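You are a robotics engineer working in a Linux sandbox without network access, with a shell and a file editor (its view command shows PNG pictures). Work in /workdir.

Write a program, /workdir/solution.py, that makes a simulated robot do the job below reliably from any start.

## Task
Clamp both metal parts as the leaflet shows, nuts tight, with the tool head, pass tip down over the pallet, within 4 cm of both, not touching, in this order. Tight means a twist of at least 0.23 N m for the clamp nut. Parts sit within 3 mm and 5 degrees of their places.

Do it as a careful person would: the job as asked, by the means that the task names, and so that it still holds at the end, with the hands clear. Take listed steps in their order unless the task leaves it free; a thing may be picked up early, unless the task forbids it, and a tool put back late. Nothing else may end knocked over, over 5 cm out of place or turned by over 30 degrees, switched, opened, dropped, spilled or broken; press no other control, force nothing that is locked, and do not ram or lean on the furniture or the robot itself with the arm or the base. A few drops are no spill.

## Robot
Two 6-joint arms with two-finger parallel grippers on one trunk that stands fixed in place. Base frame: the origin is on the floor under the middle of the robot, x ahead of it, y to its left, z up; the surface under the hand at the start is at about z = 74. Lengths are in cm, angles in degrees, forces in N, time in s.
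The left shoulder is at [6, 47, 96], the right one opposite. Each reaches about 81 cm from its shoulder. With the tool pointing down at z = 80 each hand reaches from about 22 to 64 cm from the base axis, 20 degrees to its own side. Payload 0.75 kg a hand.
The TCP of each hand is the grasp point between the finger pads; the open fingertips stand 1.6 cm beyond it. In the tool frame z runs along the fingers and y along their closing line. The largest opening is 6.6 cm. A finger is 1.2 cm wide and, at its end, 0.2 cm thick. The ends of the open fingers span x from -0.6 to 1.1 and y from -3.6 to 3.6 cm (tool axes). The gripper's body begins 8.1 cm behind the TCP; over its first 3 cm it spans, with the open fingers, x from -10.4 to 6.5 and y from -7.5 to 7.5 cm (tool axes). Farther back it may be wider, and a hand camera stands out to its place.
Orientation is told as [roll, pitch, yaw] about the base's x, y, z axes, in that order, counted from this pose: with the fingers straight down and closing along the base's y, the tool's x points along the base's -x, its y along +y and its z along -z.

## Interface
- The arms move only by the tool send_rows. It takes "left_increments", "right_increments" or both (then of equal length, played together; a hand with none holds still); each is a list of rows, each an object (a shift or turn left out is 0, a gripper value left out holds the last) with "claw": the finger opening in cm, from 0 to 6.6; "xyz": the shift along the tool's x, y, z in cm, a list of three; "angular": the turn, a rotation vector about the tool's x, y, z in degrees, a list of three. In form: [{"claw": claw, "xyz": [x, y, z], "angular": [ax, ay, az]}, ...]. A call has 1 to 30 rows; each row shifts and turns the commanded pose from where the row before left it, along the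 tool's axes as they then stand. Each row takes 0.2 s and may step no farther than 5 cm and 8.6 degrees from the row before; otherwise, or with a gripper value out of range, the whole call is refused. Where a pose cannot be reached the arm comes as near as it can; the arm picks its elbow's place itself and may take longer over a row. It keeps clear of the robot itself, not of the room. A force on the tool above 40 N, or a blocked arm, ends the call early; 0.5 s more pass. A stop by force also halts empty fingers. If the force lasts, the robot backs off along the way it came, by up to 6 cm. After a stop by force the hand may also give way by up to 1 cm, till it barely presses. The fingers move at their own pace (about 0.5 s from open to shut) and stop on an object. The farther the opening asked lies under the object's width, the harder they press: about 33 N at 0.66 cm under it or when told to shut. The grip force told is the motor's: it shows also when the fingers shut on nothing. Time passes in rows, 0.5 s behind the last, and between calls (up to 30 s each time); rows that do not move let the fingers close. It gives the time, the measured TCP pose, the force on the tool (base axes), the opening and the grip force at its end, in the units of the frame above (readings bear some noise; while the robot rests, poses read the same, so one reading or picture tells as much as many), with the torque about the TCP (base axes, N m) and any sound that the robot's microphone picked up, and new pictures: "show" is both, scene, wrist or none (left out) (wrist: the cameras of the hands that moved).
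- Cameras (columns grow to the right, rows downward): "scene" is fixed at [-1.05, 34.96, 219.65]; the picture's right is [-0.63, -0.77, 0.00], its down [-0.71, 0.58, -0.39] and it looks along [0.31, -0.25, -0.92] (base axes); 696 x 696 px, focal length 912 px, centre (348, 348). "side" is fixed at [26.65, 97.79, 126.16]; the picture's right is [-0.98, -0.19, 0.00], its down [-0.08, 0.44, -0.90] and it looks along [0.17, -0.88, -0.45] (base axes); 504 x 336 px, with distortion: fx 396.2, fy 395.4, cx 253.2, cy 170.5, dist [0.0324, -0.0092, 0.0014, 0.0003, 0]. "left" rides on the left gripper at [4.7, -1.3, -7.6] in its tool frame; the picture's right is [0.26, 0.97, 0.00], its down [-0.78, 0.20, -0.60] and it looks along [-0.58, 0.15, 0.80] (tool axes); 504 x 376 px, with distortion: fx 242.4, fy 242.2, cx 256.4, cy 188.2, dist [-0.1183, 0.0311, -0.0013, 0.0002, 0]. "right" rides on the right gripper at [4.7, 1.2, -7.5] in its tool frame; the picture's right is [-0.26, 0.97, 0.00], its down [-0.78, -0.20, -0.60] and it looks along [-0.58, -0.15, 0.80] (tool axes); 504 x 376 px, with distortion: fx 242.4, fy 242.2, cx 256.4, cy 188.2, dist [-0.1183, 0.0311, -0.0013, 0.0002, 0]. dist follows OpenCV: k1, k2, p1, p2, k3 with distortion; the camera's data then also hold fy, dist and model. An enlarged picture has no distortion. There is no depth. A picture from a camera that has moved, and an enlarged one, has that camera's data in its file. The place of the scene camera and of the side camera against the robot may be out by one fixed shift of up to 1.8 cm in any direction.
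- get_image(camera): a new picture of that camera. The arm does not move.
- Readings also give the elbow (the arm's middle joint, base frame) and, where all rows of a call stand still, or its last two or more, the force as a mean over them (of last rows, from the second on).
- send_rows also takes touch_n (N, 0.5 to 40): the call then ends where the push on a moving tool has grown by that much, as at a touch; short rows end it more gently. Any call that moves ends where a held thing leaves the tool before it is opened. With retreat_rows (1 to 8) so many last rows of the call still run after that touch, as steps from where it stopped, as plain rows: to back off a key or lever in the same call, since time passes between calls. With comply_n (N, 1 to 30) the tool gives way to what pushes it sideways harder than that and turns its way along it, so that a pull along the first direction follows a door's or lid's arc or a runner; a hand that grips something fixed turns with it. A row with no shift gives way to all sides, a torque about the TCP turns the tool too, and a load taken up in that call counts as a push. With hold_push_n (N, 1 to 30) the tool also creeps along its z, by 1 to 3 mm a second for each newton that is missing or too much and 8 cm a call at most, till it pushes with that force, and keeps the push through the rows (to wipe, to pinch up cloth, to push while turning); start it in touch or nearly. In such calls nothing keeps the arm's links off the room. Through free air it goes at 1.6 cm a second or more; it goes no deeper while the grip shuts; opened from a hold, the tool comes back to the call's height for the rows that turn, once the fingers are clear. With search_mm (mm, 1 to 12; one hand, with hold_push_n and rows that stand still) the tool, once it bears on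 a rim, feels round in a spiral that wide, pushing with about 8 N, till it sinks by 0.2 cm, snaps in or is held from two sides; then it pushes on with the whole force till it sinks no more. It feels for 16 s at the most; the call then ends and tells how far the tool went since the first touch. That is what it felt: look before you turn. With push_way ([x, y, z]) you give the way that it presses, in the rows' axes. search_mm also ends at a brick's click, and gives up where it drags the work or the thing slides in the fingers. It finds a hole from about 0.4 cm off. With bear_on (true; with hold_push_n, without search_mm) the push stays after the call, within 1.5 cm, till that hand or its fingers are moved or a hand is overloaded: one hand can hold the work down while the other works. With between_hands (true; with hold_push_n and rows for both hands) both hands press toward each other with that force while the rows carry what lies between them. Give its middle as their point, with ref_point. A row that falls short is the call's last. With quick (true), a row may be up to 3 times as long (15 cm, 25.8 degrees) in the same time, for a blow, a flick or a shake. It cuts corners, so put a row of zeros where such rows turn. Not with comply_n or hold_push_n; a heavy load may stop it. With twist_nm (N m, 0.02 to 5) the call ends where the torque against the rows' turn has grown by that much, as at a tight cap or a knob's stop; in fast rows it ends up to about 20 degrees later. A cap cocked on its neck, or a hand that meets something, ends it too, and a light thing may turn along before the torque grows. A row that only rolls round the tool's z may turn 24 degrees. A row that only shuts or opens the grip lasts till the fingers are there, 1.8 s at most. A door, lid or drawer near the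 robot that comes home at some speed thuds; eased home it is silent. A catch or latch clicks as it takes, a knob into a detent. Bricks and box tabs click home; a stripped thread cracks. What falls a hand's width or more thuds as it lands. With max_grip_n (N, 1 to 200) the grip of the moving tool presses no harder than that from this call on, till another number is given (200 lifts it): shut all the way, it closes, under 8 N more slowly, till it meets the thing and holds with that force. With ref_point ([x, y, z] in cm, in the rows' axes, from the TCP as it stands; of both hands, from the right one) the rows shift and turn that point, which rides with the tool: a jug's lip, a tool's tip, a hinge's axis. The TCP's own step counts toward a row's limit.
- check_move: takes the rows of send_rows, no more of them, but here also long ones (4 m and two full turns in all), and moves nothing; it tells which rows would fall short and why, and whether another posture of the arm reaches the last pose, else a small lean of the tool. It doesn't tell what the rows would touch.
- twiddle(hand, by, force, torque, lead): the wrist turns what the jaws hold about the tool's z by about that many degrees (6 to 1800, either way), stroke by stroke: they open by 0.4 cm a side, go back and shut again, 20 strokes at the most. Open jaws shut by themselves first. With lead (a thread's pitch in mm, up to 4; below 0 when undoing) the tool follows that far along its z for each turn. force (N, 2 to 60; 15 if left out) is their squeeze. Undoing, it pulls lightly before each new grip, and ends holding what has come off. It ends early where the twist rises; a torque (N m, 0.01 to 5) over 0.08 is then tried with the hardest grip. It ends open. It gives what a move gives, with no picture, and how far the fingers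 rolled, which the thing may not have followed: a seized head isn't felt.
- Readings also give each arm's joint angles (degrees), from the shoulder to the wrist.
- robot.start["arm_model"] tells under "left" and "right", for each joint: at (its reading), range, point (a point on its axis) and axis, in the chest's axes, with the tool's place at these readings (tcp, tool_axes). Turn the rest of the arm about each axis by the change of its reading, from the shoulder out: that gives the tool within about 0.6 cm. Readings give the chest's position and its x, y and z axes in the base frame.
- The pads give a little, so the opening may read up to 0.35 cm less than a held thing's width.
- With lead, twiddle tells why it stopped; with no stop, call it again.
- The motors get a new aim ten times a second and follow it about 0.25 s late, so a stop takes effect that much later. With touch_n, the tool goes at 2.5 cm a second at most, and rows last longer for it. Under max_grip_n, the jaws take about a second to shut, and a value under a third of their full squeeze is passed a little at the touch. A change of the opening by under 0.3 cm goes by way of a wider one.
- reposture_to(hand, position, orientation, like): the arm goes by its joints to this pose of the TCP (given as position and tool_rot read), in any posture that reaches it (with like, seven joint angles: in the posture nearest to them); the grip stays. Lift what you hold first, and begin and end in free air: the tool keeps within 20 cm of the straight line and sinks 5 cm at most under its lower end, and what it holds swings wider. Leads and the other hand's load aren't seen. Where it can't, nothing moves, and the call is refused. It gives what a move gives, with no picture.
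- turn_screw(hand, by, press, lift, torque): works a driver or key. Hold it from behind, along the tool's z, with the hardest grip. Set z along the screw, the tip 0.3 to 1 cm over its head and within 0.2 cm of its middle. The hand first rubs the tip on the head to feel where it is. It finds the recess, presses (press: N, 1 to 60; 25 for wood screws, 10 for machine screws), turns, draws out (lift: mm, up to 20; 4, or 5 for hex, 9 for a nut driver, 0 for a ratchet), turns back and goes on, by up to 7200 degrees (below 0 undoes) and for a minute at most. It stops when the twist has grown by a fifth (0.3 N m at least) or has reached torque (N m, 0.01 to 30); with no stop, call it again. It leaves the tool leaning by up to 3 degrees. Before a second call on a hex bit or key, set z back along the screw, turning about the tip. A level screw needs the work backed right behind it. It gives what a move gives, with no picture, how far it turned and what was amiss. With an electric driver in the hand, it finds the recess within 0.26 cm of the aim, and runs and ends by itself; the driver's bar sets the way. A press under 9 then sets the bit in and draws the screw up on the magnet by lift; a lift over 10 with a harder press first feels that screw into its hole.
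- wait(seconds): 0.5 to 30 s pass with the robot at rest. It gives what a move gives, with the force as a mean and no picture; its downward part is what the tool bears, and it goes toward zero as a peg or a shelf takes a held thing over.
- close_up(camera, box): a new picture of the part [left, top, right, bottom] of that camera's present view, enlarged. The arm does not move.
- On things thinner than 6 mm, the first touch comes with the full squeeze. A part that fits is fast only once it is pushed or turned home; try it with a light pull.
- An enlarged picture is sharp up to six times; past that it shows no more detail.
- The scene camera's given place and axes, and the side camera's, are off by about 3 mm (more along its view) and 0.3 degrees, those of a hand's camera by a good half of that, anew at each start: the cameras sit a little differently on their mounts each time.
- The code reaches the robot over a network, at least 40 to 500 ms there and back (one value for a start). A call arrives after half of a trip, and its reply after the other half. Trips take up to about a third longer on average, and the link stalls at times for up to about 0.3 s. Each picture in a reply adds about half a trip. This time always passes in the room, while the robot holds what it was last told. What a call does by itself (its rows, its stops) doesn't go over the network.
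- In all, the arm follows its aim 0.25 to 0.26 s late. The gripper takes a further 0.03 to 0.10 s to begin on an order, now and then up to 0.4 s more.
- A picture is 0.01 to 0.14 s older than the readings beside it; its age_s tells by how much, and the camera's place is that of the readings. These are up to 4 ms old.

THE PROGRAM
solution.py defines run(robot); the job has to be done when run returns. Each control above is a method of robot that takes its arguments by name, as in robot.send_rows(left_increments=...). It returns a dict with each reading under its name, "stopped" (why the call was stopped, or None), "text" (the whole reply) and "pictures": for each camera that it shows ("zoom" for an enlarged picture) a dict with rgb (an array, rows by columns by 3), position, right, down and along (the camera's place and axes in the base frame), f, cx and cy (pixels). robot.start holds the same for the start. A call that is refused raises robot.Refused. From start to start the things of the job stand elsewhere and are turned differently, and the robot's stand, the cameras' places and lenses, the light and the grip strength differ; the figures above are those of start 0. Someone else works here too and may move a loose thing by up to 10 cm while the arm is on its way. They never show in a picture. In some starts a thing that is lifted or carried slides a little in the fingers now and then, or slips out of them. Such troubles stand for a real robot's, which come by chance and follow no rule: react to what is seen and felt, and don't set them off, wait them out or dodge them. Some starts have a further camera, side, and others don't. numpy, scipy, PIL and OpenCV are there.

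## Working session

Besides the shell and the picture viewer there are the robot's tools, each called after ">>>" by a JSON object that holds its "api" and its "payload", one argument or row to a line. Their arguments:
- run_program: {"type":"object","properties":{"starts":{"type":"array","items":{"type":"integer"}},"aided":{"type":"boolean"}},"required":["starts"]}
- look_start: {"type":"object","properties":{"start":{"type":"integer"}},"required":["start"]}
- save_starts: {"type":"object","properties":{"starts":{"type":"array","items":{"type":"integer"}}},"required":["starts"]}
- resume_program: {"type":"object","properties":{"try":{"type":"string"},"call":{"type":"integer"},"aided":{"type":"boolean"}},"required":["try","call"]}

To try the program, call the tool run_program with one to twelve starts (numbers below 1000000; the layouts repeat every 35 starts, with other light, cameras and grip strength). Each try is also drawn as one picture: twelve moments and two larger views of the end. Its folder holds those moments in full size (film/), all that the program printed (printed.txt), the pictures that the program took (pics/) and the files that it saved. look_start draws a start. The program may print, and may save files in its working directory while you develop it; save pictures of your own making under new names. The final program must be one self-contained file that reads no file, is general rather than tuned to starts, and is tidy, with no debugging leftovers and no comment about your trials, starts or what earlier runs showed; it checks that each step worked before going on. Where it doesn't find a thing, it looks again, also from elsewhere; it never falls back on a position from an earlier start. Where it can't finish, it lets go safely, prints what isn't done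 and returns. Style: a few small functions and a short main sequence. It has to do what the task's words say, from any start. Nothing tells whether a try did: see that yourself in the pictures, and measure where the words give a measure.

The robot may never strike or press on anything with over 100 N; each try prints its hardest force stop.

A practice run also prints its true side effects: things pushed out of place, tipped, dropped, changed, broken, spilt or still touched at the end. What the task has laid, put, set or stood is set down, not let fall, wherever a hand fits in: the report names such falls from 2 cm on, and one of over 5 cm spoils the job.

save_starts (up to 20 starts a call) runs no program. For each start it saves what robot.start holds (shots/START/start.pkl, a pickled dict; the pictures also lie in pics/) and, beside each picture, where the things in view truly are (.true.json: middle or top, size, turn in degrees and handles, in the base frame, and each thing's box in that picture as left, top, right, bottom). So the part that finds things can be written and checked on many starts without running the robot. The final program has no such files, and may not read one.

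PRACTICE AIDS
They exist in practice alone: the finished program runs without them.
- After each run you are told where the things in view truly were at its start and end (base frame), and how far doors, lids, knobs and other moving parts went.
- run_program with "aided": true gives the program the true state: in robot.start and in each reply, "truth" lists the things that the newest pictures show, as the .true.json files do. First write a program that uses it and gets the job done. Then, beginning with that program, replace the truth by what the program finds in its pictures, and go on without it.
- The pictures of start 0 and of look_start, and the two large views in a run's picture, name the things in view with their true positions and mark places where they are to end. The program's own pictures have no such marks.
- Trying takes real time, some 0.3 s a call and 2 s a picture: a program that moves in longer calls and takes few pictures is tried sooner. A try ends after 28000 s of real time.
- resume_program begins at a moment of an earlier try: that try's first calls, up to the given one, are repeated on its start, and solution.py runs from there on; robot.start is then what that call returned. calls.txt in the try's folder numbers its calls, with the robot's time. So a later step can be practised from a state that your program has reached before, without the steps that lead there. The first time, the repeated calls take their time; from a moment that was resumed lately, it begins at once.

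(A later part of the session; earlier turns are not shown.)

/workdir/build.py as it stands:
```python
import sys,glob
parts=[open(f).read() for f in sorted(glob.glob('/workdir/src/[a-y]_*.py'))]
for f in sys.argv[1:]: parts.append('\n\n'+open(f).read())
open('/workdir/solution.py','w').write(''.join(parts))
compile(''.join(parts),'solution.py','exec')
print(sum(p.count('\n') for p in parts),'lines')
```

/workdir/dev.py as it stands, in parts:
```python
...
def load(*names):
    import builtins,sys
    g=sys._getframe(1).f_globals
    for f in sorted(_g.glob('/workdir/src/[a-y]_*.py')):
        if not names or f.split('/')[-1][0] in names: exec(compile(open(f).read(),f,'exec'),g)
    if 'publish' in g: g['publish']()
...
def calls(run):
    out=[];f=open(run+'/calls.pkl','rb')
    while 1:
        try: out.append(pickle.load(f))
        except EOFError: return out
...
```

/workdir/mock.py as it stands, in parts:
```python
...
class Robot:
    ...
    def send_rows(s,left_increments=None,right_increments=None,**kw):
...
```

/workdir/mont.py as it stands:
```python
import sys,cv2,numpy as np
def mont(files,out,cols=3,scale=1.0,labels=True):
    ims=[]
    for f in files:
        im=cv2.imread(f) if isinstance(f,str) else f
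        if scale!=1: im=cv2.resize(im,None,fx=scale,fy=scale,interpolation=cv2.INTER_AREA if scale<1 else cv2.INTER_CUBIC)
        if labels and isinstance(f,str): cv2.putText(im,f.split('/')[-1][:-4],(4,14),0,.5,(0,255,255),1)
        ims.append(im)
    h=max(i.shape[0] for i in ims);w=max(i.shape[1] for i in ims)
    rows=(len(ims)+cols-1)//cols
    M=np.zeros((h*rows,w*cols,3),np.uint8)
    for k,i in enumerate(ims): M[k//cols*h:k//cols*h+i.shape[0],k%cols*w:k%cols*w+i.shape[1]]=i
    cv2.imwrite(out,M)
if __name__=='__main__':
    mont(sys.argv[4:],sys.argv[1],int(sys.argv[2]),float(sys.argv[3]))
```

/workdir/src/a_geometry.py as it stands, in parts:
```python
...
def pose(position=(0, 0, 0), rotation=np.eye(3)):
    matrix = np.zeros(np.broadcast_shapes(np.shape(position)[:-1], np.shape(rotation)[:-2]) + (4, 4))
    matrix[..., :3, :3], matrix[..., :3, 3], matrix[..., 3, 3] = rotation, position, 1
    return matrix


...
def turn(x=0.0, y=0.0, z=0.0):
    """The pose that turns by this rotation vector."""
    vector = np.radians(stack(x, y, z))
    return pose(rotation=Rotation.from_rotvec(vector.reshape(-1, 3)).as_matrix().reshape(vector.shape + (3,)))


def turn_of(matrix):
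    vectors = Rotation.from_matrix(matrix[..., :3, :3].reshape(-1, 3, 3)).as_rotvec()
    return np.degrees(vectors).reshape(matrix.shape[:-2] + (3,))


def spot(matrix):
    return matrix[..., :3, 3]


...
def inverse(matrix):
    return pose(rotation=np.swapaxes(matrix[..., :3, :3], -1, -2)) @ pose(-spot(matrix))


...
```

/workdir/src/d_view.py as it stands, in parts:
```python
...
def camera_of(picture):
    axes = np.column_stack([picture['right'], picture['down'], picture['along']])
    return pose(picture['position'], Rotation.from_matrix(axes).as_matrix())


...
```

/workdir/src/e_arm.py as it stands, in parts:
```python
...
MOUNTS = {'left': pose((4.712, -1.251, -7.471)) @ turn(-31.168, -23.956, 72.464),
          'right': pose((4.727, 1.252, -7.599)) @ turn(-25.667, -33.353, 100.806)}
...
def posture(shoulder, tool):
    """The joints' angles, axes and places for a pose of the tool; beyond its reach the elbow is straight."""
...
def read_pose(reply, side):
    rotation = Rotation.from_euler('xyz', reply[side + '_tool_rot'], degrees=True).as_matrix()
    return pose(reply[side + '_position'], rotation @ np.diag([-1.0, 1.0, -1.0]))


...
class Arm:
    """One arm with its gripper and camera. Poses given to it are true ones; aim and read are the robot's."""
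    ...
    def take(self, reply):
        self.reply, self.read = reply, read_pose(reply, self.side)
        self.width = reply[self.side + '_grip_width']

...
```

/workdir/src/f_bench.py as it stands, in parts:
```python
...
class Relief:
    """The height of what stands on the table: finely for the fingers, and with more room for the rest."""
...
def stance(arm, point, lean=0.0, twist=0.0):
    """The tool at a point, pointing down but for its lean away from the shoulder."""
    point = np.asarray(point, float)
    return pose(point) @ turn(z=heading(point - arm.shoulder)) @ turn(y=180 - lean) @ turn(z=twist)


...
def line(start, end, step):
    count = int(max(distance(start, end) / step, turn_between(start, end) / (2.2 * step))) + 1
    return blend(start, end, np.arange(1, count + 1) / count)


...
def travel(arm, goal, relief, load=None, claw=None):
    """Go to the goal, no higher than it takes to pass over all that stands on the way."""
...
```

```bash
cd /workdir; for s in 0 2 5 9 14 17; do echo == $s; grep -E "pallet (left|right|found)|cpu" runs/007_start$s/log.txt | cut -c1-110; done; grep -E "arrive|wait|settle|move|norelax" runs/007_start0/log.txt | cut -c1-120; grep -E "arrive|wait|settle|move|norelax" runs/007_start14/log.txt | cut -c1-120 | head -14
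```

```text
== 0
[6 8s] pallet left 0.90 643 [-0.35 -0.17 -0.35] [ 1.93  2.35 -0.04] #1
[8 12s] pallet left 0.83 673 [-0.17 -0.28  0.13] [ 0.05  0.17 -0.01] #2
[10 17s] pallet left 0.89 283 [-0.06  0.01 -0.28] [ 0.16 -0.09  0.00] #3
[12 21s] pallet left 0.90 596 [ 0.21 -0.02 -0.36] [-0.10 -0.16  0.05] #4
[14 24s] pallet left 0.86 313 [-0.14 -0.06  0.19] [ 0.04  0.22 -0.08] #5
[14 24s] pallet found [44.06  5.40 74.00] -90.08 [43.5, 5.0, 77.8] -90.00
[18 33s] pallet right 0.83 634 [-1.85  0.24  0.08] [ 1.90  2.80 -0.58] #6
[20 37s] pallet right 0.81 683 [0.08 0.24 0.19] [0.03 0.47 0.04] #7
[22 43s] pallet right 0.82 324 [ 0.07 -0.08 -0.07] [-0.21 -0.05 -0.18] #8
[24 47s] pallet right 0.84 543 [ 0.50 -0.40  0.05] [-0.05 -0.36 -0.15] #9
[26 49s] pallet right 0.81 340 [-0.33  0.26  0.03] [0.06 0.42 0.03] #10
[102 157s] cpu 2.80
== 2
[6 10s] pallet left 0.89 650 [ 1.45  0.90 -0.06] [-0.48  2.17  0.55] #1
[8 14s] pallet left 0.83 689 [ 0.72 -0.27 -0.17] [ 0.88 -0.75 -0.17] #2
[10 19s] pallet left 0.85 340 [ 0.23 -0.04  0.01] [-0.36  0.57  0.10] #3
[12 24s] pallet left 0.91 519 [-0.22 -0.01 -0.06] [-0.66  0.72 -0.30] #4
[14 26s] pallet left 0.84 386 [-0.00 -0.10 -0.01] [ 0.35 -0.18  0.06] #5
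[14 26s] pallet found [34.10  9.83 74.00] 90.99 [34.0, 9.5, 77.8] 91.00
[18 36s] pallet right 0.88 680 [-0.61 -2.23 -0.49] [-2.11  2.21 -0.70] #6
[20 40s] pallet right 0.79 688 [-0.28  0.05  0.18] [0.04 0.05 0.00] #7
[22 46s] pallet right 0.86 293 [ 0.07 -0.06 -0.23] [-0.21  0.12 -0.00] #8
[24 50s] pallet right 0.86 518 [ 0.12 -0.04 -0.34] [0.10 0.04 0.06] #9
[26 53s] pallet right 0.83 340 [-0.20  0.03  0.25] [ 0.01  0.17 -0.03] #10
[102 169s] cpu 2.79
== 5
[6 8s] pallet left 0.85 674 [ 0.61 -0.09  0.15] [-0.99  0.53  0.16] #1
[8 12s] pallet left 0.80 685 [ 0.44 -0.22 -0.12] [ 0.36 -0.13 -0.06] #2
[10 18s] pallet left 0.87 288 [ 0.09  0.12 -0.01] [0.16 0.11 0.16] #3
[12 22s] pallet left 0.84 557 [-0.12  0.02  0.10] [-0.66  0.27 -0.08] #4
[14 25s] pallet left 0.84 310 [ 0.03 -0.08 -0.10] [0.09 0.14 0.06] #5
[14 25s] pallet found [43.48  4.90 74.00] -89.92 [43.5, 5.0, 77.8] -90.00
[18 34s] pallet right 0.89 691 [ 0.36 -0.92 -0.37] [-0.97  0.80 -2.69] #6
[20 39s] pallet right 0.88 681 [ 0.28  0.14 -0.05] [-0.51 -0.49 -0.01] #7
[22 44s] pallet right 0.85 312 [-0.05  0.02 -0.06] [ 0.14  0.30 -0.05] #8
[24 48s] pallet right 0.89 562 [-0.28  0.10 -0.08] [0.36 0.30 0.31] #9
[26 51s] pallet right 0.84 342 [ 0.08 -0.05  0.08] [-0.27  0.08 -0.12] #10
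[102 167s] cpu 2.83
== 9
[6 8s] pallet left 0.92 694 [-0.14 -0.07  0.16] [-0.24  2.50  0.02] #1
[8 12s] pallet left 0.88 685 [-0.01 -0.08 -0.11] [ 0.38 -0.13 -0.15] #2
[10 17s] pallet left 0.88 290 [-0.10 -0.02 -0.05] [-0.21 -0.02 -0.22] #3
[12 22s] pallet left 0.90 560 [-0.02  0.16 -0.20] [-0.03  0.14 -0.28] #4
[14 24s] pallet left 0.84 303 [-0.10 -0.21  0.12] [0.08 0.24 0.15] #5
[14 24s] pallet found [42.47 -4.44 74.00] -91.44 [42.1, -4.9, 77.8] -91.00
[18 34s] pallet right 0.82 617 [-2.62  0.51  0.31] [2.56 3.80 4.15] #6
[20 38s] pallet right 0.78 669 [-0.40  0.38  0.22] [0.48 0.52 0.08] #7
[22 44s] pallet right 0.79 316 [ 0.09 -0.01 -0.07] [-0.50 -0.52 -0.01] #8
[24 48s] pallet right 0.82 592 [ 0.89 -0.59 -0.01] [-0.87 -1.14 -0.24] #9
[26 51s] pallet right 0.82 339 [-0.51  0.31  0.06] [0.38 0.50 0.11] #10
[102 166s] cpu 2.82
== 14
[5 6s] pallet left 0.89 630 [-0.27 -0.11  0.18] [-1.25  1.45  0.21] #1
[7 10s] pallet left 0.84 644 [-0.32 -0.07 -0.04] [-0.37  0.11  0.02] #2
[9 16s] pallet left 0.91 286 [-0.06  0.06 -0.06] [ 0.31 -0.42 -0.11] #3
[11 21s] pallet left 0.90 605 [ 0.31  0.22 -0.01] [ 0.43 -0.43  0.07] #4
[13 24s] pallet left 0.87 313 [-0.17 -0.13 -0.02] [-0.16  0.50  0.00] #5
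[13 24s] pallet found [45.12 10.19 74.00] -87.23 [45.2, 10.2, 77.8] -87.00
[17 35s] pallet right 0.85 671 [0.21 1.03 0.73] [ 1.71 -0.20 -0.17] #6
[19 40s] pallet right 0.86 686 [ 0.04  0.16 -0.11] [-0.12  0.25  0.01] #7
[21 46s] pallet right 0.82 329 [ 0.04 -0.08 -0.08] [-0.30  0.02 -0.10] #8
[23 50s] pallet right 0.86 553 [-0.07  0.06  0.22] [ 0.23 -0.05  0.18] #9
[25 53s] pallet right 0.85 333 [ 0.00  0.01 -0.12] [-0.11  0.27 -0.07] #10
[101 180s] cpu 2.81
== 17
[6 8s] pallet left 0.85 674 [-0.01 -0.27 -0.05] [ 0.14  1.21 -0.01] #1
[8 12s] pallet left 0.80 680 [-0.12 -0.01 -0.04] [ 0.29  0.41 -0.08] #2
[10 18s] pallet left 0.85 289 [ 0.18  0.04 -0.13] [ 0.31 -0.18  0.06] #3
[12 22s] pallet left 0.83 561 [ 0.13  0.01 -0.12] [-0.04  0.10  0.05] #4
[14 25s] pallet left 0.82 301 [-0.11 -0.04  0.09] [-0.12  0.30 -0.03] #5
[14 25s] pallet found [48.98  1.32 74.00] -84.85 [48.8, 1.1, 77.8] -85.00
[18 34s] pallet right 0.87 628 [0.59 0.44 0.18] [ 0.00 -2.08  0.78] #6
[20 39s] pallet right 0.84 657 [-0.06 -0.07 -0.10] [-0.12 -0.03  0.05] #7
[22 44s] pallet right 0.85 291 [-0.08 -0.17 -0.01] [-0.06  0.11 -0.08] #8
[24 48s] pallet right 0.86 628 [-0.11  0.13  0.26] [-0.01 -0.17 -0.05] #9
[26 51s] pallet right 0.85 343 [ 0.11 -0.12 -0.21] [-0.03  0.23  0.09] #10
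[102 166s] cpu 2.82
[27 51s] arrive [ 0.02 -0.06 -0.12 -0.01  0.03  0.18 -0.16 -0.20 -0.27]
[28 52s] wait 1 [-0.02 -0.06 -0.10 -0.01  0.03  0.14 -0.05 -0.05 -0.31]
[29 56s] wait 3 [-0.01 -0.04 -0.04 -0.01  0.03  0.01 -0.06  0.07 -0.30]
[30 57s] settle [-0.05 -0.06 -0.00 -0.03  0.04 -0.09  0.08  0.34  0.12]
[31 58s] settle [ 0.00  0.01  0.04  0.04 -0.01 -0.07 -0.10  0.07 -0.04]
[32 60s] settle [-0.04 -0.06 -0.12 -0.00 -0.01  0.25 -0.03 -0.16  0.17]
[33 61s] move (0, 0, -0.6) [-0.02  0.02  0.17  0.00 -0.10 -0.15  0.08  0.26 -0.39]
[34 63s] move (0, 0, -1.5) [ 0.05  0.06  0.19 -0.03 -0.29  0.21  0.11 -0.36  0.30]
[35 64s] move (0.3, 0, 0) [ 0.01 -0.07  0.03  0.03  0.03 -0.15 -0.26  0.33  0.01]
[36 66s] move (0, 0.15, 0) [ 0.09  0.19  0.28  0.02 -0.05 -0.41  0.17  0.06 -0.11]
[37 68s] move (0, 0, 3) [ 0.02 -0.14 -0.17 -0.14 -0.24  0.80  0.09 -0.76 -0.15]
[38 70s] norelax [-0.19 -0.05 -0.40  0.21  0.36  0.06 -0.33  0.17  0.30]
[39 72s] wait 1 [-0.20 -0.05 -0.43  0.22  0.37  0.11 -0.33  0.12  0.30]
[40 75s] wait 3 [-0.23 -0.01 -0.48  0.27  0.49 -0.04 -0.34  0.24  0.36]
[65 106s] arrive [ 0.00  0.45 -0.62 -0.01  0.58  0.23  1.22  0.13 -0.40]
[66 107s] wait 1 [ 0.00  0.45 -0.62 -0.01  0.58  0.23  1.22  0.13 -0.40]
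[67 111s] wait 3 [-0.01  0.46 -0.60 -0.01  0.54  0.26  1.22  0.14 -0.40]
[68 112s] settle [ 0.04 -0.17  0.30  0.00 -0.23 -0.21 -0.39  0.08  0.00]
[69 114s] settle [-0.13  0.17 -0.21  0.04  0.07  0.27  0.05  0.09 -0.01]
[70 115s] settle [ 0.15 -0.23  0.22 -0.12 -0.04 -0.35  0.07 -0.17 -0.18]
[71 117s] move (0, 0, -0.6) [-0.11  0.25 -0.24  0.09 -0.01  0.50  0.16 -0.15 -0.01]
[72 119s] move (0, 0, -1.5) [-0.06 -0.11 -0.04 -0.03  0.15 -0.20 -0.33  0.19  0.16]
[73 120s] move (0.3, 0, 0) [ 0.09  0.08 -0.01  0.04  0.06 -0.09  0.30  0.07 -0.13]
[74 121s] move (0, 0.15, 0) [ 0.08 -0.08  0.23  0.04 -0.27  0.02 -0.20 -0.21  0.17]
[75 124s] move (0, 0, 3) [-0.01 -0.02 -0.02 -0.14 -0.02  0.07  0.33 -0.12 -0.24]
[76 125s] norelax [-0.11  0.05 -0.13  0.02  0.17 -0.06 -0.18  0.34  0.22]
[77 127s] wait 1 [-0.13  0.08 -0.18  0.04  0.16  0.07 -0.18  0.22  0.23]
[78 130s] wait 3 [-0.16  0.11 -0.30  0.04  0.31  0.05 -0.18  0.29  0.24]
[26 55s] arrive [-0.26  0.09 -0.64  0.16  0.57  0.04  0.28 -0.05 -0.12]
[27 57s] wait 1 [-0.25  0.09 -0.57  0.15  0.57 -0.09  0.28  0.08 -0.12]
[28 61s] wait 3 [-0.24  0.14 -0.43  0.17  0.57 -0.34  0.29  0.24 -0.20]
[29 62s] settle [-0.12 -0.09  0.09  0.09 -1.00  1.79 -0.19 -1.13  0.23]
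[30 64s] settle [ 0.11  0.12  0.91 -0.02 -0.21 -1.28  0.03  1.06  0.09]
[31 66s] settle [-0.00  0.16 -0.54  0.07  0.87 -0.68  0.08 -0.02 -0.15]
[32 67s] move (0, 0, -0.6) [-0.02 -0.08 -0.47  0.03  0.38  0.12 -0.17 -0.13  0.17]
[33 69s] move (0, 0, -1.5) [-0.01 -0.04  0.13 -0.06 -0.25  0.23  0.15 -0.02  0.07]
[34 71s] move (0.3, 0, 0) [ 0.26 -0.09  0.26 -0.23 -0.03 -0.41 -0.01  0.22 -0.13]
[35 72s] move (0, 0.15, 0) [-0.16  0.32  0.23  0.28  0.40 -1.22  0.09  0.79 -0.14]
[36 74s] move (0, 0, 3) [ 0.08 -0.11 -0.13 -0.04 -0.47  1.20 -0.27 -0.96  0.14]
[37 76s] norelax [-0.03  0.11 -0.17  0.04  0.70 -1.07  0.16  0.64  0.00]
[38 78s] wait 1 [-0.06  0.09 -0.26  0.05  0.73 -0.97  0.16  0.61  0.01]
[39 82s] wait 3 [-0.13  0.09 -0.39  0.06  0.87 -1.02  0.28  0.72 -0.10]
```

```bash
cd /workdir; cat > /tmp/a.py <<'E'
from dev import *; load()
np.set_printoptions(precision=2,suppress=True,linewidth=170,floatmode='fixed')
for s,show in ((14,'right'),(0,'left')):
    cs=calls(f'runs/007_start{s}');st=cs[0][2]
    aim={h:read_pose(st,h) for h in('left','right')};prev=dict(aim)
    S=np.array([6,47*(1 if show=='left' else -1),96.])
    for i,(n,kw,o) in enumerate(cs):
        if n not in('send_rows','wait'): continue
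        for h in aim:
            seq=[]
            for r in kw.get(h+'_increments',[]): aim[h]=aim[h]@pose(r['xyz'])@turn(*r['angular']);seq.append(aim[h])
            rd=read_pose(o,h)
            if h==show and (seq or n=='wait') and ((25<i<40) if s==14 else (64<i<79)):
                q=posture(S,rd)[0];q0=posture(S,prev[h])[0];ja=np.array(o[h+'_joint angles'])
                pre=posture(S,seq[-2])[0]-q if seq else 0*q
                print(i,'moved',q-q0,'lag before relax',pre,'end',posture(S,aim[h])[0]-q,'bend',q[2].round(1),ja[3])
            prev[h]=rd
    print()
E
python3 - < /tmp/a.py
```

```text
26 moved [  2.31   3.22   5.11   0.55 -12.53   0.32] lag before relax [ 0.26 -0.26 -0.62  1.19 -0.06  0.32] end [ 0.03 -1.64 -0.95  1.02  0.13  0.17] bend 40.0 39.9
27 moved [-0.01 -0.00 -0.13  0.00  0.13 -0.01] lag before relax [ 0.00  0.00  0.00  0.00  0.00 -0.00] end [ 0.03 -1.64 -0.82  1.02 -0.00  0.18] bend 39.9 39.8
28 moved [ 0.02 -0.00 -0.25  0.01  0.16 -0.08] lag before relax [ 0.00  0.00  0.00  0.00  0.00 -0.00] end [ 0.02 -1.64 -0.56  1.01 -0.16  0.26] bend 39.7 39.6
29 moved [-0.08 -1.57  2.13 -0.48 -1.37  0.43] lag before relax [-0.29 -2.05 -2.24  1.04  0.98  0.09] end [-0.07 -0.66 -2.71  1.21  1.25 -0.05] bend 41.8 41.5
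30 moved [-0.10  0.79 -3.08  0.22  2.19 -0.13] lag before relax [-0.23  1.02 -2.07  1.35  0.55 -0.26] end [-0.05 -0.36 -1.62  1.17  0.28 -0.12] bend 38.7 38.7
31 moved [ 0.09  1.08  0.61  0.05 -1.08 -0.24] lag before relax [-0.02  0.15 -0.60  1.00  0.12 -0.14] end [-0.11 -1.25 -0.92  1.09  0.30  0.01] bend 39.3 39.2
32 moved [-0.04 -0.28  1.53 -0.25 -1.06  0.31] lag before relax [-0.35 -3.02 -0.55  1.10  0.16 -0.03] end [-0.13 -1.64 -0.99  1.27  0.41 -0.17] bend 40.9 40.7
33 moved [-0.08  0.05  1.68  0.32 -2.14 -0.11] lag before relax [-0.07 -0.07 -0.77  1.30  0.18 -0.42] end [-0.05 -1.42 -1.18  1.13  0.41 -0.26] bend 42.5 42.4
34 moved [-0.39  0.93 -2.04 -0.11  0.92 -0.43] lag before relax [ 0.01  0.02 -1.28  0.97  0.48 -0.26] end [ 0.19 -1.36 -0.84  1.14  0.23 -0.11] bend 40.5 40.3
35 moved [ 0.60  0.86 -1.65  0.08  0.99  0.09] lag before relax [ 0.14 -0.37 -0.09  1.01 -0.30  0.19] end [-0.08 -1.76  0.35  1.04 -0.55  0.04] bend 38.8 38.9
36 moved [-0.33 -1.87 -1.39 -0.36  3.06  0.31] lag before relax [-0.33 -2.77 -0.98  1.14  0.50  0.08] end [-0.10 -1.36 -0.67  1.31  0.32 -0.08] bend 37.5 37.2
37 moved [ 0.08  1.74  0.46  0.43 -1.70 -0.15] lag before relax [ 0.10 -0.73  0.86  1.32 -0.57 -0.25] end [ 0.10 -0.73  0.86  1.32 -0.57 -0.25] bend 37.9 37.6
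38 moved [ 0.01  0.03  0.10 -0.00 -0.03  0.01] lag before relax [ 0.00  0.00  0.00  0.00  0.00 -0.00] end [ 0.09 -0.76  0.75  1.32 -0.54 -0.26] bend 38.0 37.7
39 moved [ 0.01  0.15 -0.06  0.12  0.11 -0.12] lag before relax [ 0.00  0.00  0.00  0.00  0.00 -0.00] end [ 0.08 -0.91  0.81  1.20 -0.66 -0.14] bend 38.0 37.8

65 moved [-53.79  53.22 -38.20   2.55 -24.07  -1.71] lag before relax [-0.19  0.61 -0.45  0.27 -0.38 -0.38] end [-0.01 -0.57 -0.06  0.10 -0.15 -0.24] bend 87.2 87.2
66 moved [0.00 0.00 0.00 0.00 0.00 0.00] lag before relax [-0.00  0.00  0.00  0.00  0.00 -0.00] end [-0.01 -0.57 -0.06  0.10 -0.15 -0.24] bend 87.2 87.2
67 moved [ 0.00 -0.04  0.03 -0.00  0.01  0.00] lag before relax [-0.00  0.00  0.00  0.00  0.00 -0.00] end [-0.01 -0.52 -0.09  0.10 -0.16 -0.24] bend 87.3 87.2
68 moved [ 0.01 -0.77 -0.47 -1.61 -0.06  0.40] lag before relax [-0.00 -1.52 -0.24  0.33 -0.47 -0.09] end [-0.02 -0.35  0.16  0.50 -0.24 -0.24] bend 86.8 86.7
69 moved [ 0.04  0.30  0.49  0.44  0.01 -0.01] lag before relax [-0.06  0.76  0.27  0.62 -0.55 -0.25] end [-0.06 -0.42 -0.12  0.45 -0.33 -0.24] bend 87.3 87.2
70 moved [-0.16 -0.12 -0.62  0.02 -0.26 -0.17] lag before relax [-0.09 -1.56 -0.15  0.22 -0.40 -0.04] end [ 0.06 -0.38  0.23  0.37 -0.15 -0.06] bend 86.7 86.6
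71 moved [ 0.21  0.56  1.21  0.09 -0.87  0.16] lag before relax [ 0.18  0.81  0.13  0.05 -0.24  0.10] end [-0.02 -0.36 -0.27  0.22 -0.01 -0.05] bend 87.9 87.8
72 moved [-0.12  1.54  0.11 -0.49 -1.85  0.18] lag before relax [-0.18  0.65  0.32  0.38 -0.41 -0.19] end [ 0.02 -0.52 -0.08  0.55 -0.19 -0.22] bend 88.0 87.8
73 moved [ 0.31  0.30 -0.59  0.57  0.19 -0.03] lag before relax [ 0.18  0.59 -0.40  0.42 -0.02  0.07] end [-0.03 -0.59  0.01  0.25 -0.26 -0.09] bend 87.4 87.3
74 moved [ 0.14 -0.49  0.40 -0.53 -0.41  0.46] lag before relax [ 0.12 -1.50  0.40  0.27 -0.29 -0.10] end [-0.07 -0.32 -0.01  0.45 -0.05 -0.25] bend 87.8 87.6
75 moved [-0.19 -2.41 -1.71  0.53  4.51 -0.41] lag before relax [-0.13 -1.47 -0.49  0.26  0.29 -0.14] end [ 0.04 -0.29 -0.09  0.09  0.06  0.01] bend 86.1 86.1
76 moved [ 0.16  1.92  1.10 -0.51 -2.52  0.46] lag before relax [ 0.22  0.70  0.39  0.11 -0.51 -0.07] end [ 0.22  0.70  0.39  0.11 -0.51 -0.07] bend 87.2 87.1
77 moved [ 0.01 -0.01  0.13 -0.00 -0.12  0.02] lag before relax [-0.00  0.00  0.00 -0.00  0.00  0.00] end [ 0.21  0.71  0.26  0.11 -0.39 -0.08] bend 87.3 87.1
78 moved [ 0.00  0.15 -0.02  0.00  0.07  0.00] lag before relax [-0.00  0.00  0.00 -0.00  0.00  0.00] end [ 0.21  0.56  0.28  0.11 -0.46 -0.08] bend 87.3 87.2
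```

```bash
cd /workdir; cat > /tmp/a.py <<'E'
from dev import *; load()
np.set_printoptions(precision=3,suppress=True,linewidth=170,floatmode='fixed')
cs=calls('runs/007_start14')
for i in (29,30):
    for r in cs[i][1]['right_increments']: print(np.array(r['xyz']),np.array(r['angular']))
    print(cs[i][2]['text'][:900])
# reading vs picture
for s in (14,0):
  cs=calls(f'runs/007_start{s}');st=cs[0][2];d=[];e=[]
  for a,b in zip(cs,cs[1:]):
    if a[0]=='send_rows' and b[0]=='close_up' and b[1]['camera']=='right':
        m=inverse(read_pose(a[2],'right'))@camera_of(b[2]['pictures']['zoom'])@inverse(MOUNTS['right']);d.append(np.r_[spot(m),turn_of(m)])
        ja=np.array(a[2]['right_joint angles']);S=np.array([6,-47,96.])
        e.append(posture(S,read_pose(a[2],'right'))[0]*[1,1,1,1,1,1]-ja[[0,1,3,4,5,6]]*[1,1,1,1,1,1])
  print(np.std(d,0),np.mean(d,0));print(np.array(e)[:4], np.std(e,0))
E
python3 - < /tmp/a.py
cat > exp/steps.py <<'E'
@guarded
def run(robot):
    arm=Arm(robot,'right');rel=Relief([])
    for p,lean in (((42,-22,90),0),((48,-6,90),5)):
        travel(arm,stance(arm,p,lean),rel)
        for name,d,n in (('x',(.08,0,0,0,0,0),7),('-x',(-.08,0,0,0,0,0),9),('y',(0,.08,0,0,0,0),6),('z',(0,0,.25,0,0,0),9),('-z',(0,0,-.25,0,0,0),11)):
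            for k in range(n):
                arm.take(robot.send_rows(right_increments=[{'xyz':list(d[:3]),'angular':list(d[3:])}]))
        arm.aim=arm.read
E
python3 build.py exp/steps.py
```

```text
[-0.593 -0.495 -1.822] [ 0.495 -1.769  0.463]
[0.000 0.000 0.000] [0.000 0.000 0.000]
[0.000 0.000 0.000] [0.000 0.000 0.000]
[0.412 0.255 1.190] [-0.200  1.195 -0.284]
time_s: 62.4
left_position: [27.99, 51.96, 99.96]
left_tool_rot: [-2.7, 0.2, 11.6]
left_wrist_force: [0.5, 0.6, -0.8]
left_wrist_torque: [0.03, -0.02, 0.04]
left_grip_width: 6.6
left_finger_force: 0.0
left_joint angles: [-15.2, -24.0, 0.0, 125.4, 2.8, 79.0, -4.2]
left_elbow: [-0.52, 45.2, 125.81]
right_position: [45.13, 0.6, 86.41]
right_tool_rot: [0.8, -11.6, 49.8]
right_wrist_force: [16.1, 19.4, 1.3]
right_wrist_torque: [-0.38, 0.15, 0.01]
right_grip_width: 6.6
right_finger_force: 0.0
right_joint angles: [50.4, 54.0, 0.0, 41.5, 0.7, 72.9, 0.3]
right_elbow: [23.69, -25.6, 108.81]
right joints allow a turn about the tool's z of: [170.0, -170.0]
chest position: [0.0, 0.0, 96.0]
chest axes: [[1.0, 0.0, 0.0], [0.0, 1.0, 0.0], [0.0, 0.0, 1.0]]
[ 0.288 -0.207  1.297] [-0.281  1.518  0.011]
[0.000 0.000 0.000] [-0.000 -0.000  0.000]
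[0.000 0.000 0.000] [0.000 0.000 0.000]
[-0.381  0.182 -1.194] [ 0.118 -1.188 -0.109]
time_s: 64.0
left_position: [27.99, 51.96, 99.96]
left_tool_rot: [-2.7, 0.2, 11.6]
left_wrist_force: [0.5, -1.1, 0.4]
left_wrist_torque: [0.02, -0.04, -0.01]
left_grip_width: 6.6
left_finger_force: 0.0
left_joint angles: [-15.2, -24.0, 0.0, 125.4, 2.8, 79.0, -4.2]
left_elbow: [-0.52, 45.2, 125.81]
right_position: [45.35, 0.81, 87.23]
right_tool_rot: [1.0, -11.7, 49.8]
right_wrist_force: [-17.4, -22.3, -3.1]
right_wrist_torque: [0.32, -0.13, 0.01]
right_grip_width: 6.6
right_finger_force: 0.1
right_joint angles: [50.2, 54.6, 0.0, 38.7, 0.9, 75.0, 0.1]
right_elbow: [23.9, -25.49, 108.51]
right joints allow a turn about the tool's z of: [170.0, -170.0]
chest position: [0.0, 0.0, 96.0]
chest axes: [[1.0, 0.0, 0.0], [0.0, 1.0, 0.0], [0.0, 0.0, 1.0]]
[0.048 0.030 0.060 0.072 0.064 0.039] [-0.062  0.042  0.013 -0.074  0.016  0.058]
[[ 0.042 -0.153  0.092 -0.061 -0.022  0.069]
 [-0.058 -0.170  0.204 -0.001 -0.136  0.053]
 [ 0.005  0.003 -0.022 -0.124 -0.002  0.129]
 [ 0.018 -0.080  0.165 -0.028 -0.039  0.133]] [0.032 0.072 0.101 0.052 0.069 0.040]
[0.039 0.036 0.024 0.050 0.046 0.033] [-0.064  0.027  0.000 -0.076  0.012  0.174]
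[[-0.019 -0.040  0.089  0.070 -0.048 -0.015]
 [ 0.025 -0.048  0.045  0.034  0.008  0.001]
 [-0.018 -0.087  0.079 -0.043  0.039  0.041]
 [ 0.021 -0.026  0.045 -0.093  0.006  0.227]] [0.030 0.058 0.092 0.042 0.080 0.061]
1000 lines
```

>>> {"api": "run_program", "payload": {
  "starts": [14,0],
  "aided": true
}}

```text
start 14: the program ran to its end; ended at 91 s after 86 calls; force stops 0; side effects: none; picture: runs/008_start14/film.png
truly, at the start (base frame, cm): pallet middle [45.2, 10.2, 77.8], turned -87.0 degrees; dowel pin middle [59.2, 33.1, 75.3], turned -147.0 degrees; dowel pin middle [56.1, 19.6, 75.3], turned -90.0 degrees; tread insert middle [58.4, 40.4, 76.7], turned -174.0 degrees; hub blank middle [65.6, 51.9, 75.9], turned 129.0 degrees; heel post middle [56.5, 25.6, 75.3], turned 178.0 degrees; heel post middle [29.2, 44.9, 76.1], turned 38.0 degrees; long strap middle [30.4, 15.2, 74.6], turned 146.0 degrees; long strap middle [38.5, -32.4, 75.3], turned 120.0 degrees; short strap middle [43.0, -14.9, 75.4], turned -114.0 degrees; clamp nut middle [68.2, -16.0, 75.3], turned -123.0 degrees; clamp nut middle [59.7, -24.7, 75.3], turned -87.0 degrees; clamp nut middle [33.0, -4.1, 75.3], turned 56.0 degrees; tool head middle [50.8, -14.0, 76.8], turned 113.0 degrees; workpiece board middle [43.5, 42.5, 75.0], turned -90.0 degrees
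truly, at the end (base frame, cm): pallet middle [45.2, 10.2, 77.8], turned -87.0 degrees; dowel pin middle [59.2, 33.1, 75.3], turned -147.0 degrees; dowel pin middle [56.1, 19.6, 75.3], turned -90.0 degrees; tread insert middle [58.4, 40.4, 76.7], turned -174.0 degrees; hub blank middle [65.6, 51.9, 75.9], turned 129.0 degrees; heel post middle [56.5, 25.6, 75.3], turned 178.0 degrees; heel post middle [29.2, 44.9, 76.1], turned 38.0 degrees; long strap middle [30.4, 15.2, 74.6], turned 146.0 degrees; long strap middle [38.5, -32.4, 75.3], turned 120.0 degrees; short strap middle [43.0, -14.9, 75.4], turned -114.0 degrees; clamp nut middle [68.2, -16.0, 75.3], turned -123.0 degrees; clamp nut middle [59.7, -24.7, 75.3], turned -87.0 degrees; clamp nut middle [33.0, -4.1, 75.3], turned 56.0 degrees; tool head middle [50.8, -14.0, 76.8], turned 113.0 degrees; clamp board middle [42.3, -21.9, 77.3], turned -92.0 degrees; leaflet middle [73.5, 10.0, 87.3], turned -90.0 degrees

start 0: the program ran to its end; ended at 69 s after 86 calls; force stops 0; side effects: none; picture: runs/008_start0/film.png
truly, at the start (base frame, cm): pallet middle [43.5, 5.0, 77.8], turned -90.0 degrees; dowel pin middle [42.0, 32.4, 76.1], turned 99.0 degrees; dowel pin middle [28.7, 4.3, 75.3], turned 13.0 degrees; tread insert middle [43.0, 45.6, 76.7], turned -100.0 degrees; hub blank middle [51.5, 35.2, 76.7], turned -95.0 degrees; heel post middle [55.5, 21.9, 75.3], turned 8.0 degrees; heel post middle [66.1, 32.7, 75.3], turned 14.0 degrees; long strap middle [33.6, 6.2, 74.6], turned -80.0 degrees; long strap middle [47.1, -44.3, 74.6], turned 80.0 degrees; short strap middle [31.4, -46.0, 74.6], turned 124.0 degrees; clamp nut middle [30.3, -23.1, 76.1], turned -21.0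 degrees; clamp nut middle [50.6, -21.4, 76.1], turned -64.0 degrees; clamp nut middle [35.2, -17.9, 76.1], turned -130.0 degrees; tool head middle [68.9, -34.4, 76.1], turned -148.0 degrees; clamp board middle [43.5, -27.5, 77.3], turned -90.0 degrees; workpiece board middle [43.4, 39.9, 75.0], turned -95.0 degrees
truly, at the end (base frame, cm): pallet middle [43.5, 5.0, 77.8], turned -90.0 degrees; dowel pin middle [42.0, 32.4, 76.1], turned 99.0 degrees; dowel pin middle [28.7, 4.3, 75.3], turned 13.0 degrees; tread insert middle [43.0, 45.6, 76.7], turned -100.0 degrees; hub blank middle [51.5, 35.2, 76.7], turned -95.0 degrees; heel post middle [55.5, 21.9, 75.3], turned 8.0 degrees; heel post middle [66.1, 32.7, 75.3], turned 14.0 degrees; long strap middle [33.6, 6.2, 74.6], turned -80.0 degrees; long strap middle [47.1, -44.3, 74.6], turned 80.0 degrees; short strap middle [31.4, -46.0, 74.6], turned 124.0 degrees; clamp nut middle [30.3, -23.1, 76.1], turned -21.0 degrees; clamp nut middle [50.6, -21.4, 76.1], turned -64.0 degrees; clamp nut middle [35.2, -17.9, 76.1], turned -130.0 degrees; tool head middle [68.9, -34.4, 76.1], turned -148.0 degrees; clamp board middle [43.5, -27.5, 77.3], turned -90.0 degrees; leaflet middle [73.5, 5.8, 87.3], turned -88.0 degrees
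```

```bash
cd /workdir; cat > /tmp/a.py <<'E'
from dev import *; load()
im=np.full((1000,1700,3),255,np.uint8)
S=np.array([6,-47,96.])
for row,s in enumerate((14,0)):
    cs=calls(f'runs/008_start{s}');aim=read_pose(cs[0][2],'right');A=[];R=[];F=[]
    for n,kw,o in cs[1:]:
        for r in kw['right_increments']: aim=aim@pose(r['xyz'])@turn(*r['angular'])
        A.append(aim);R.append(read_pose(o,'right'));F.append(o['right_wrist_force'])
    A=np.array(A);R=np.array(R)
    for half in (0,1):
        sl=slice(half*43,half*43+43);a=A[sl];r=R[sl]
        da=spot(inverse(a[0])@a);dr=spot(inverse(r[0])@r);qa=posture(S,a)[0];qr=posture(S,r)[0]
        y0=130+250*(2*row+half)
        for k in range(9):
            x0=10+187*k
            u,v,sc=(da[:,k],dr[:,k],(120,120,40)[k]) if k<3 else (qa[:,k-3]-qa[0,k-3],qr[:,k-3]-qr[0,k-3],(120,30,20,120,25,120)[k-3])
            cv2.line(im,(x0,y0),(x0+175,y0),(200,200,200))
            for w,c in((u,(255,0,0)),(v,(0,0,255))): cv2.polylines(im,[np.c_[x0+4*np.arange(len(w)),y0-w*sc].astype(np.int32)],False,c,1,cv2.LINE_AA)
            cv2.putText(im,f'{s} {"x y z waist sh el roll pitch twist".split()[k]} {sc}px/u',(x0,y0+100),0,.45,(0,0,0))
cv2.imwrite('view/a.png',im)
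E
python3 - < /tmp/a.py
```

```text
(no output)
```

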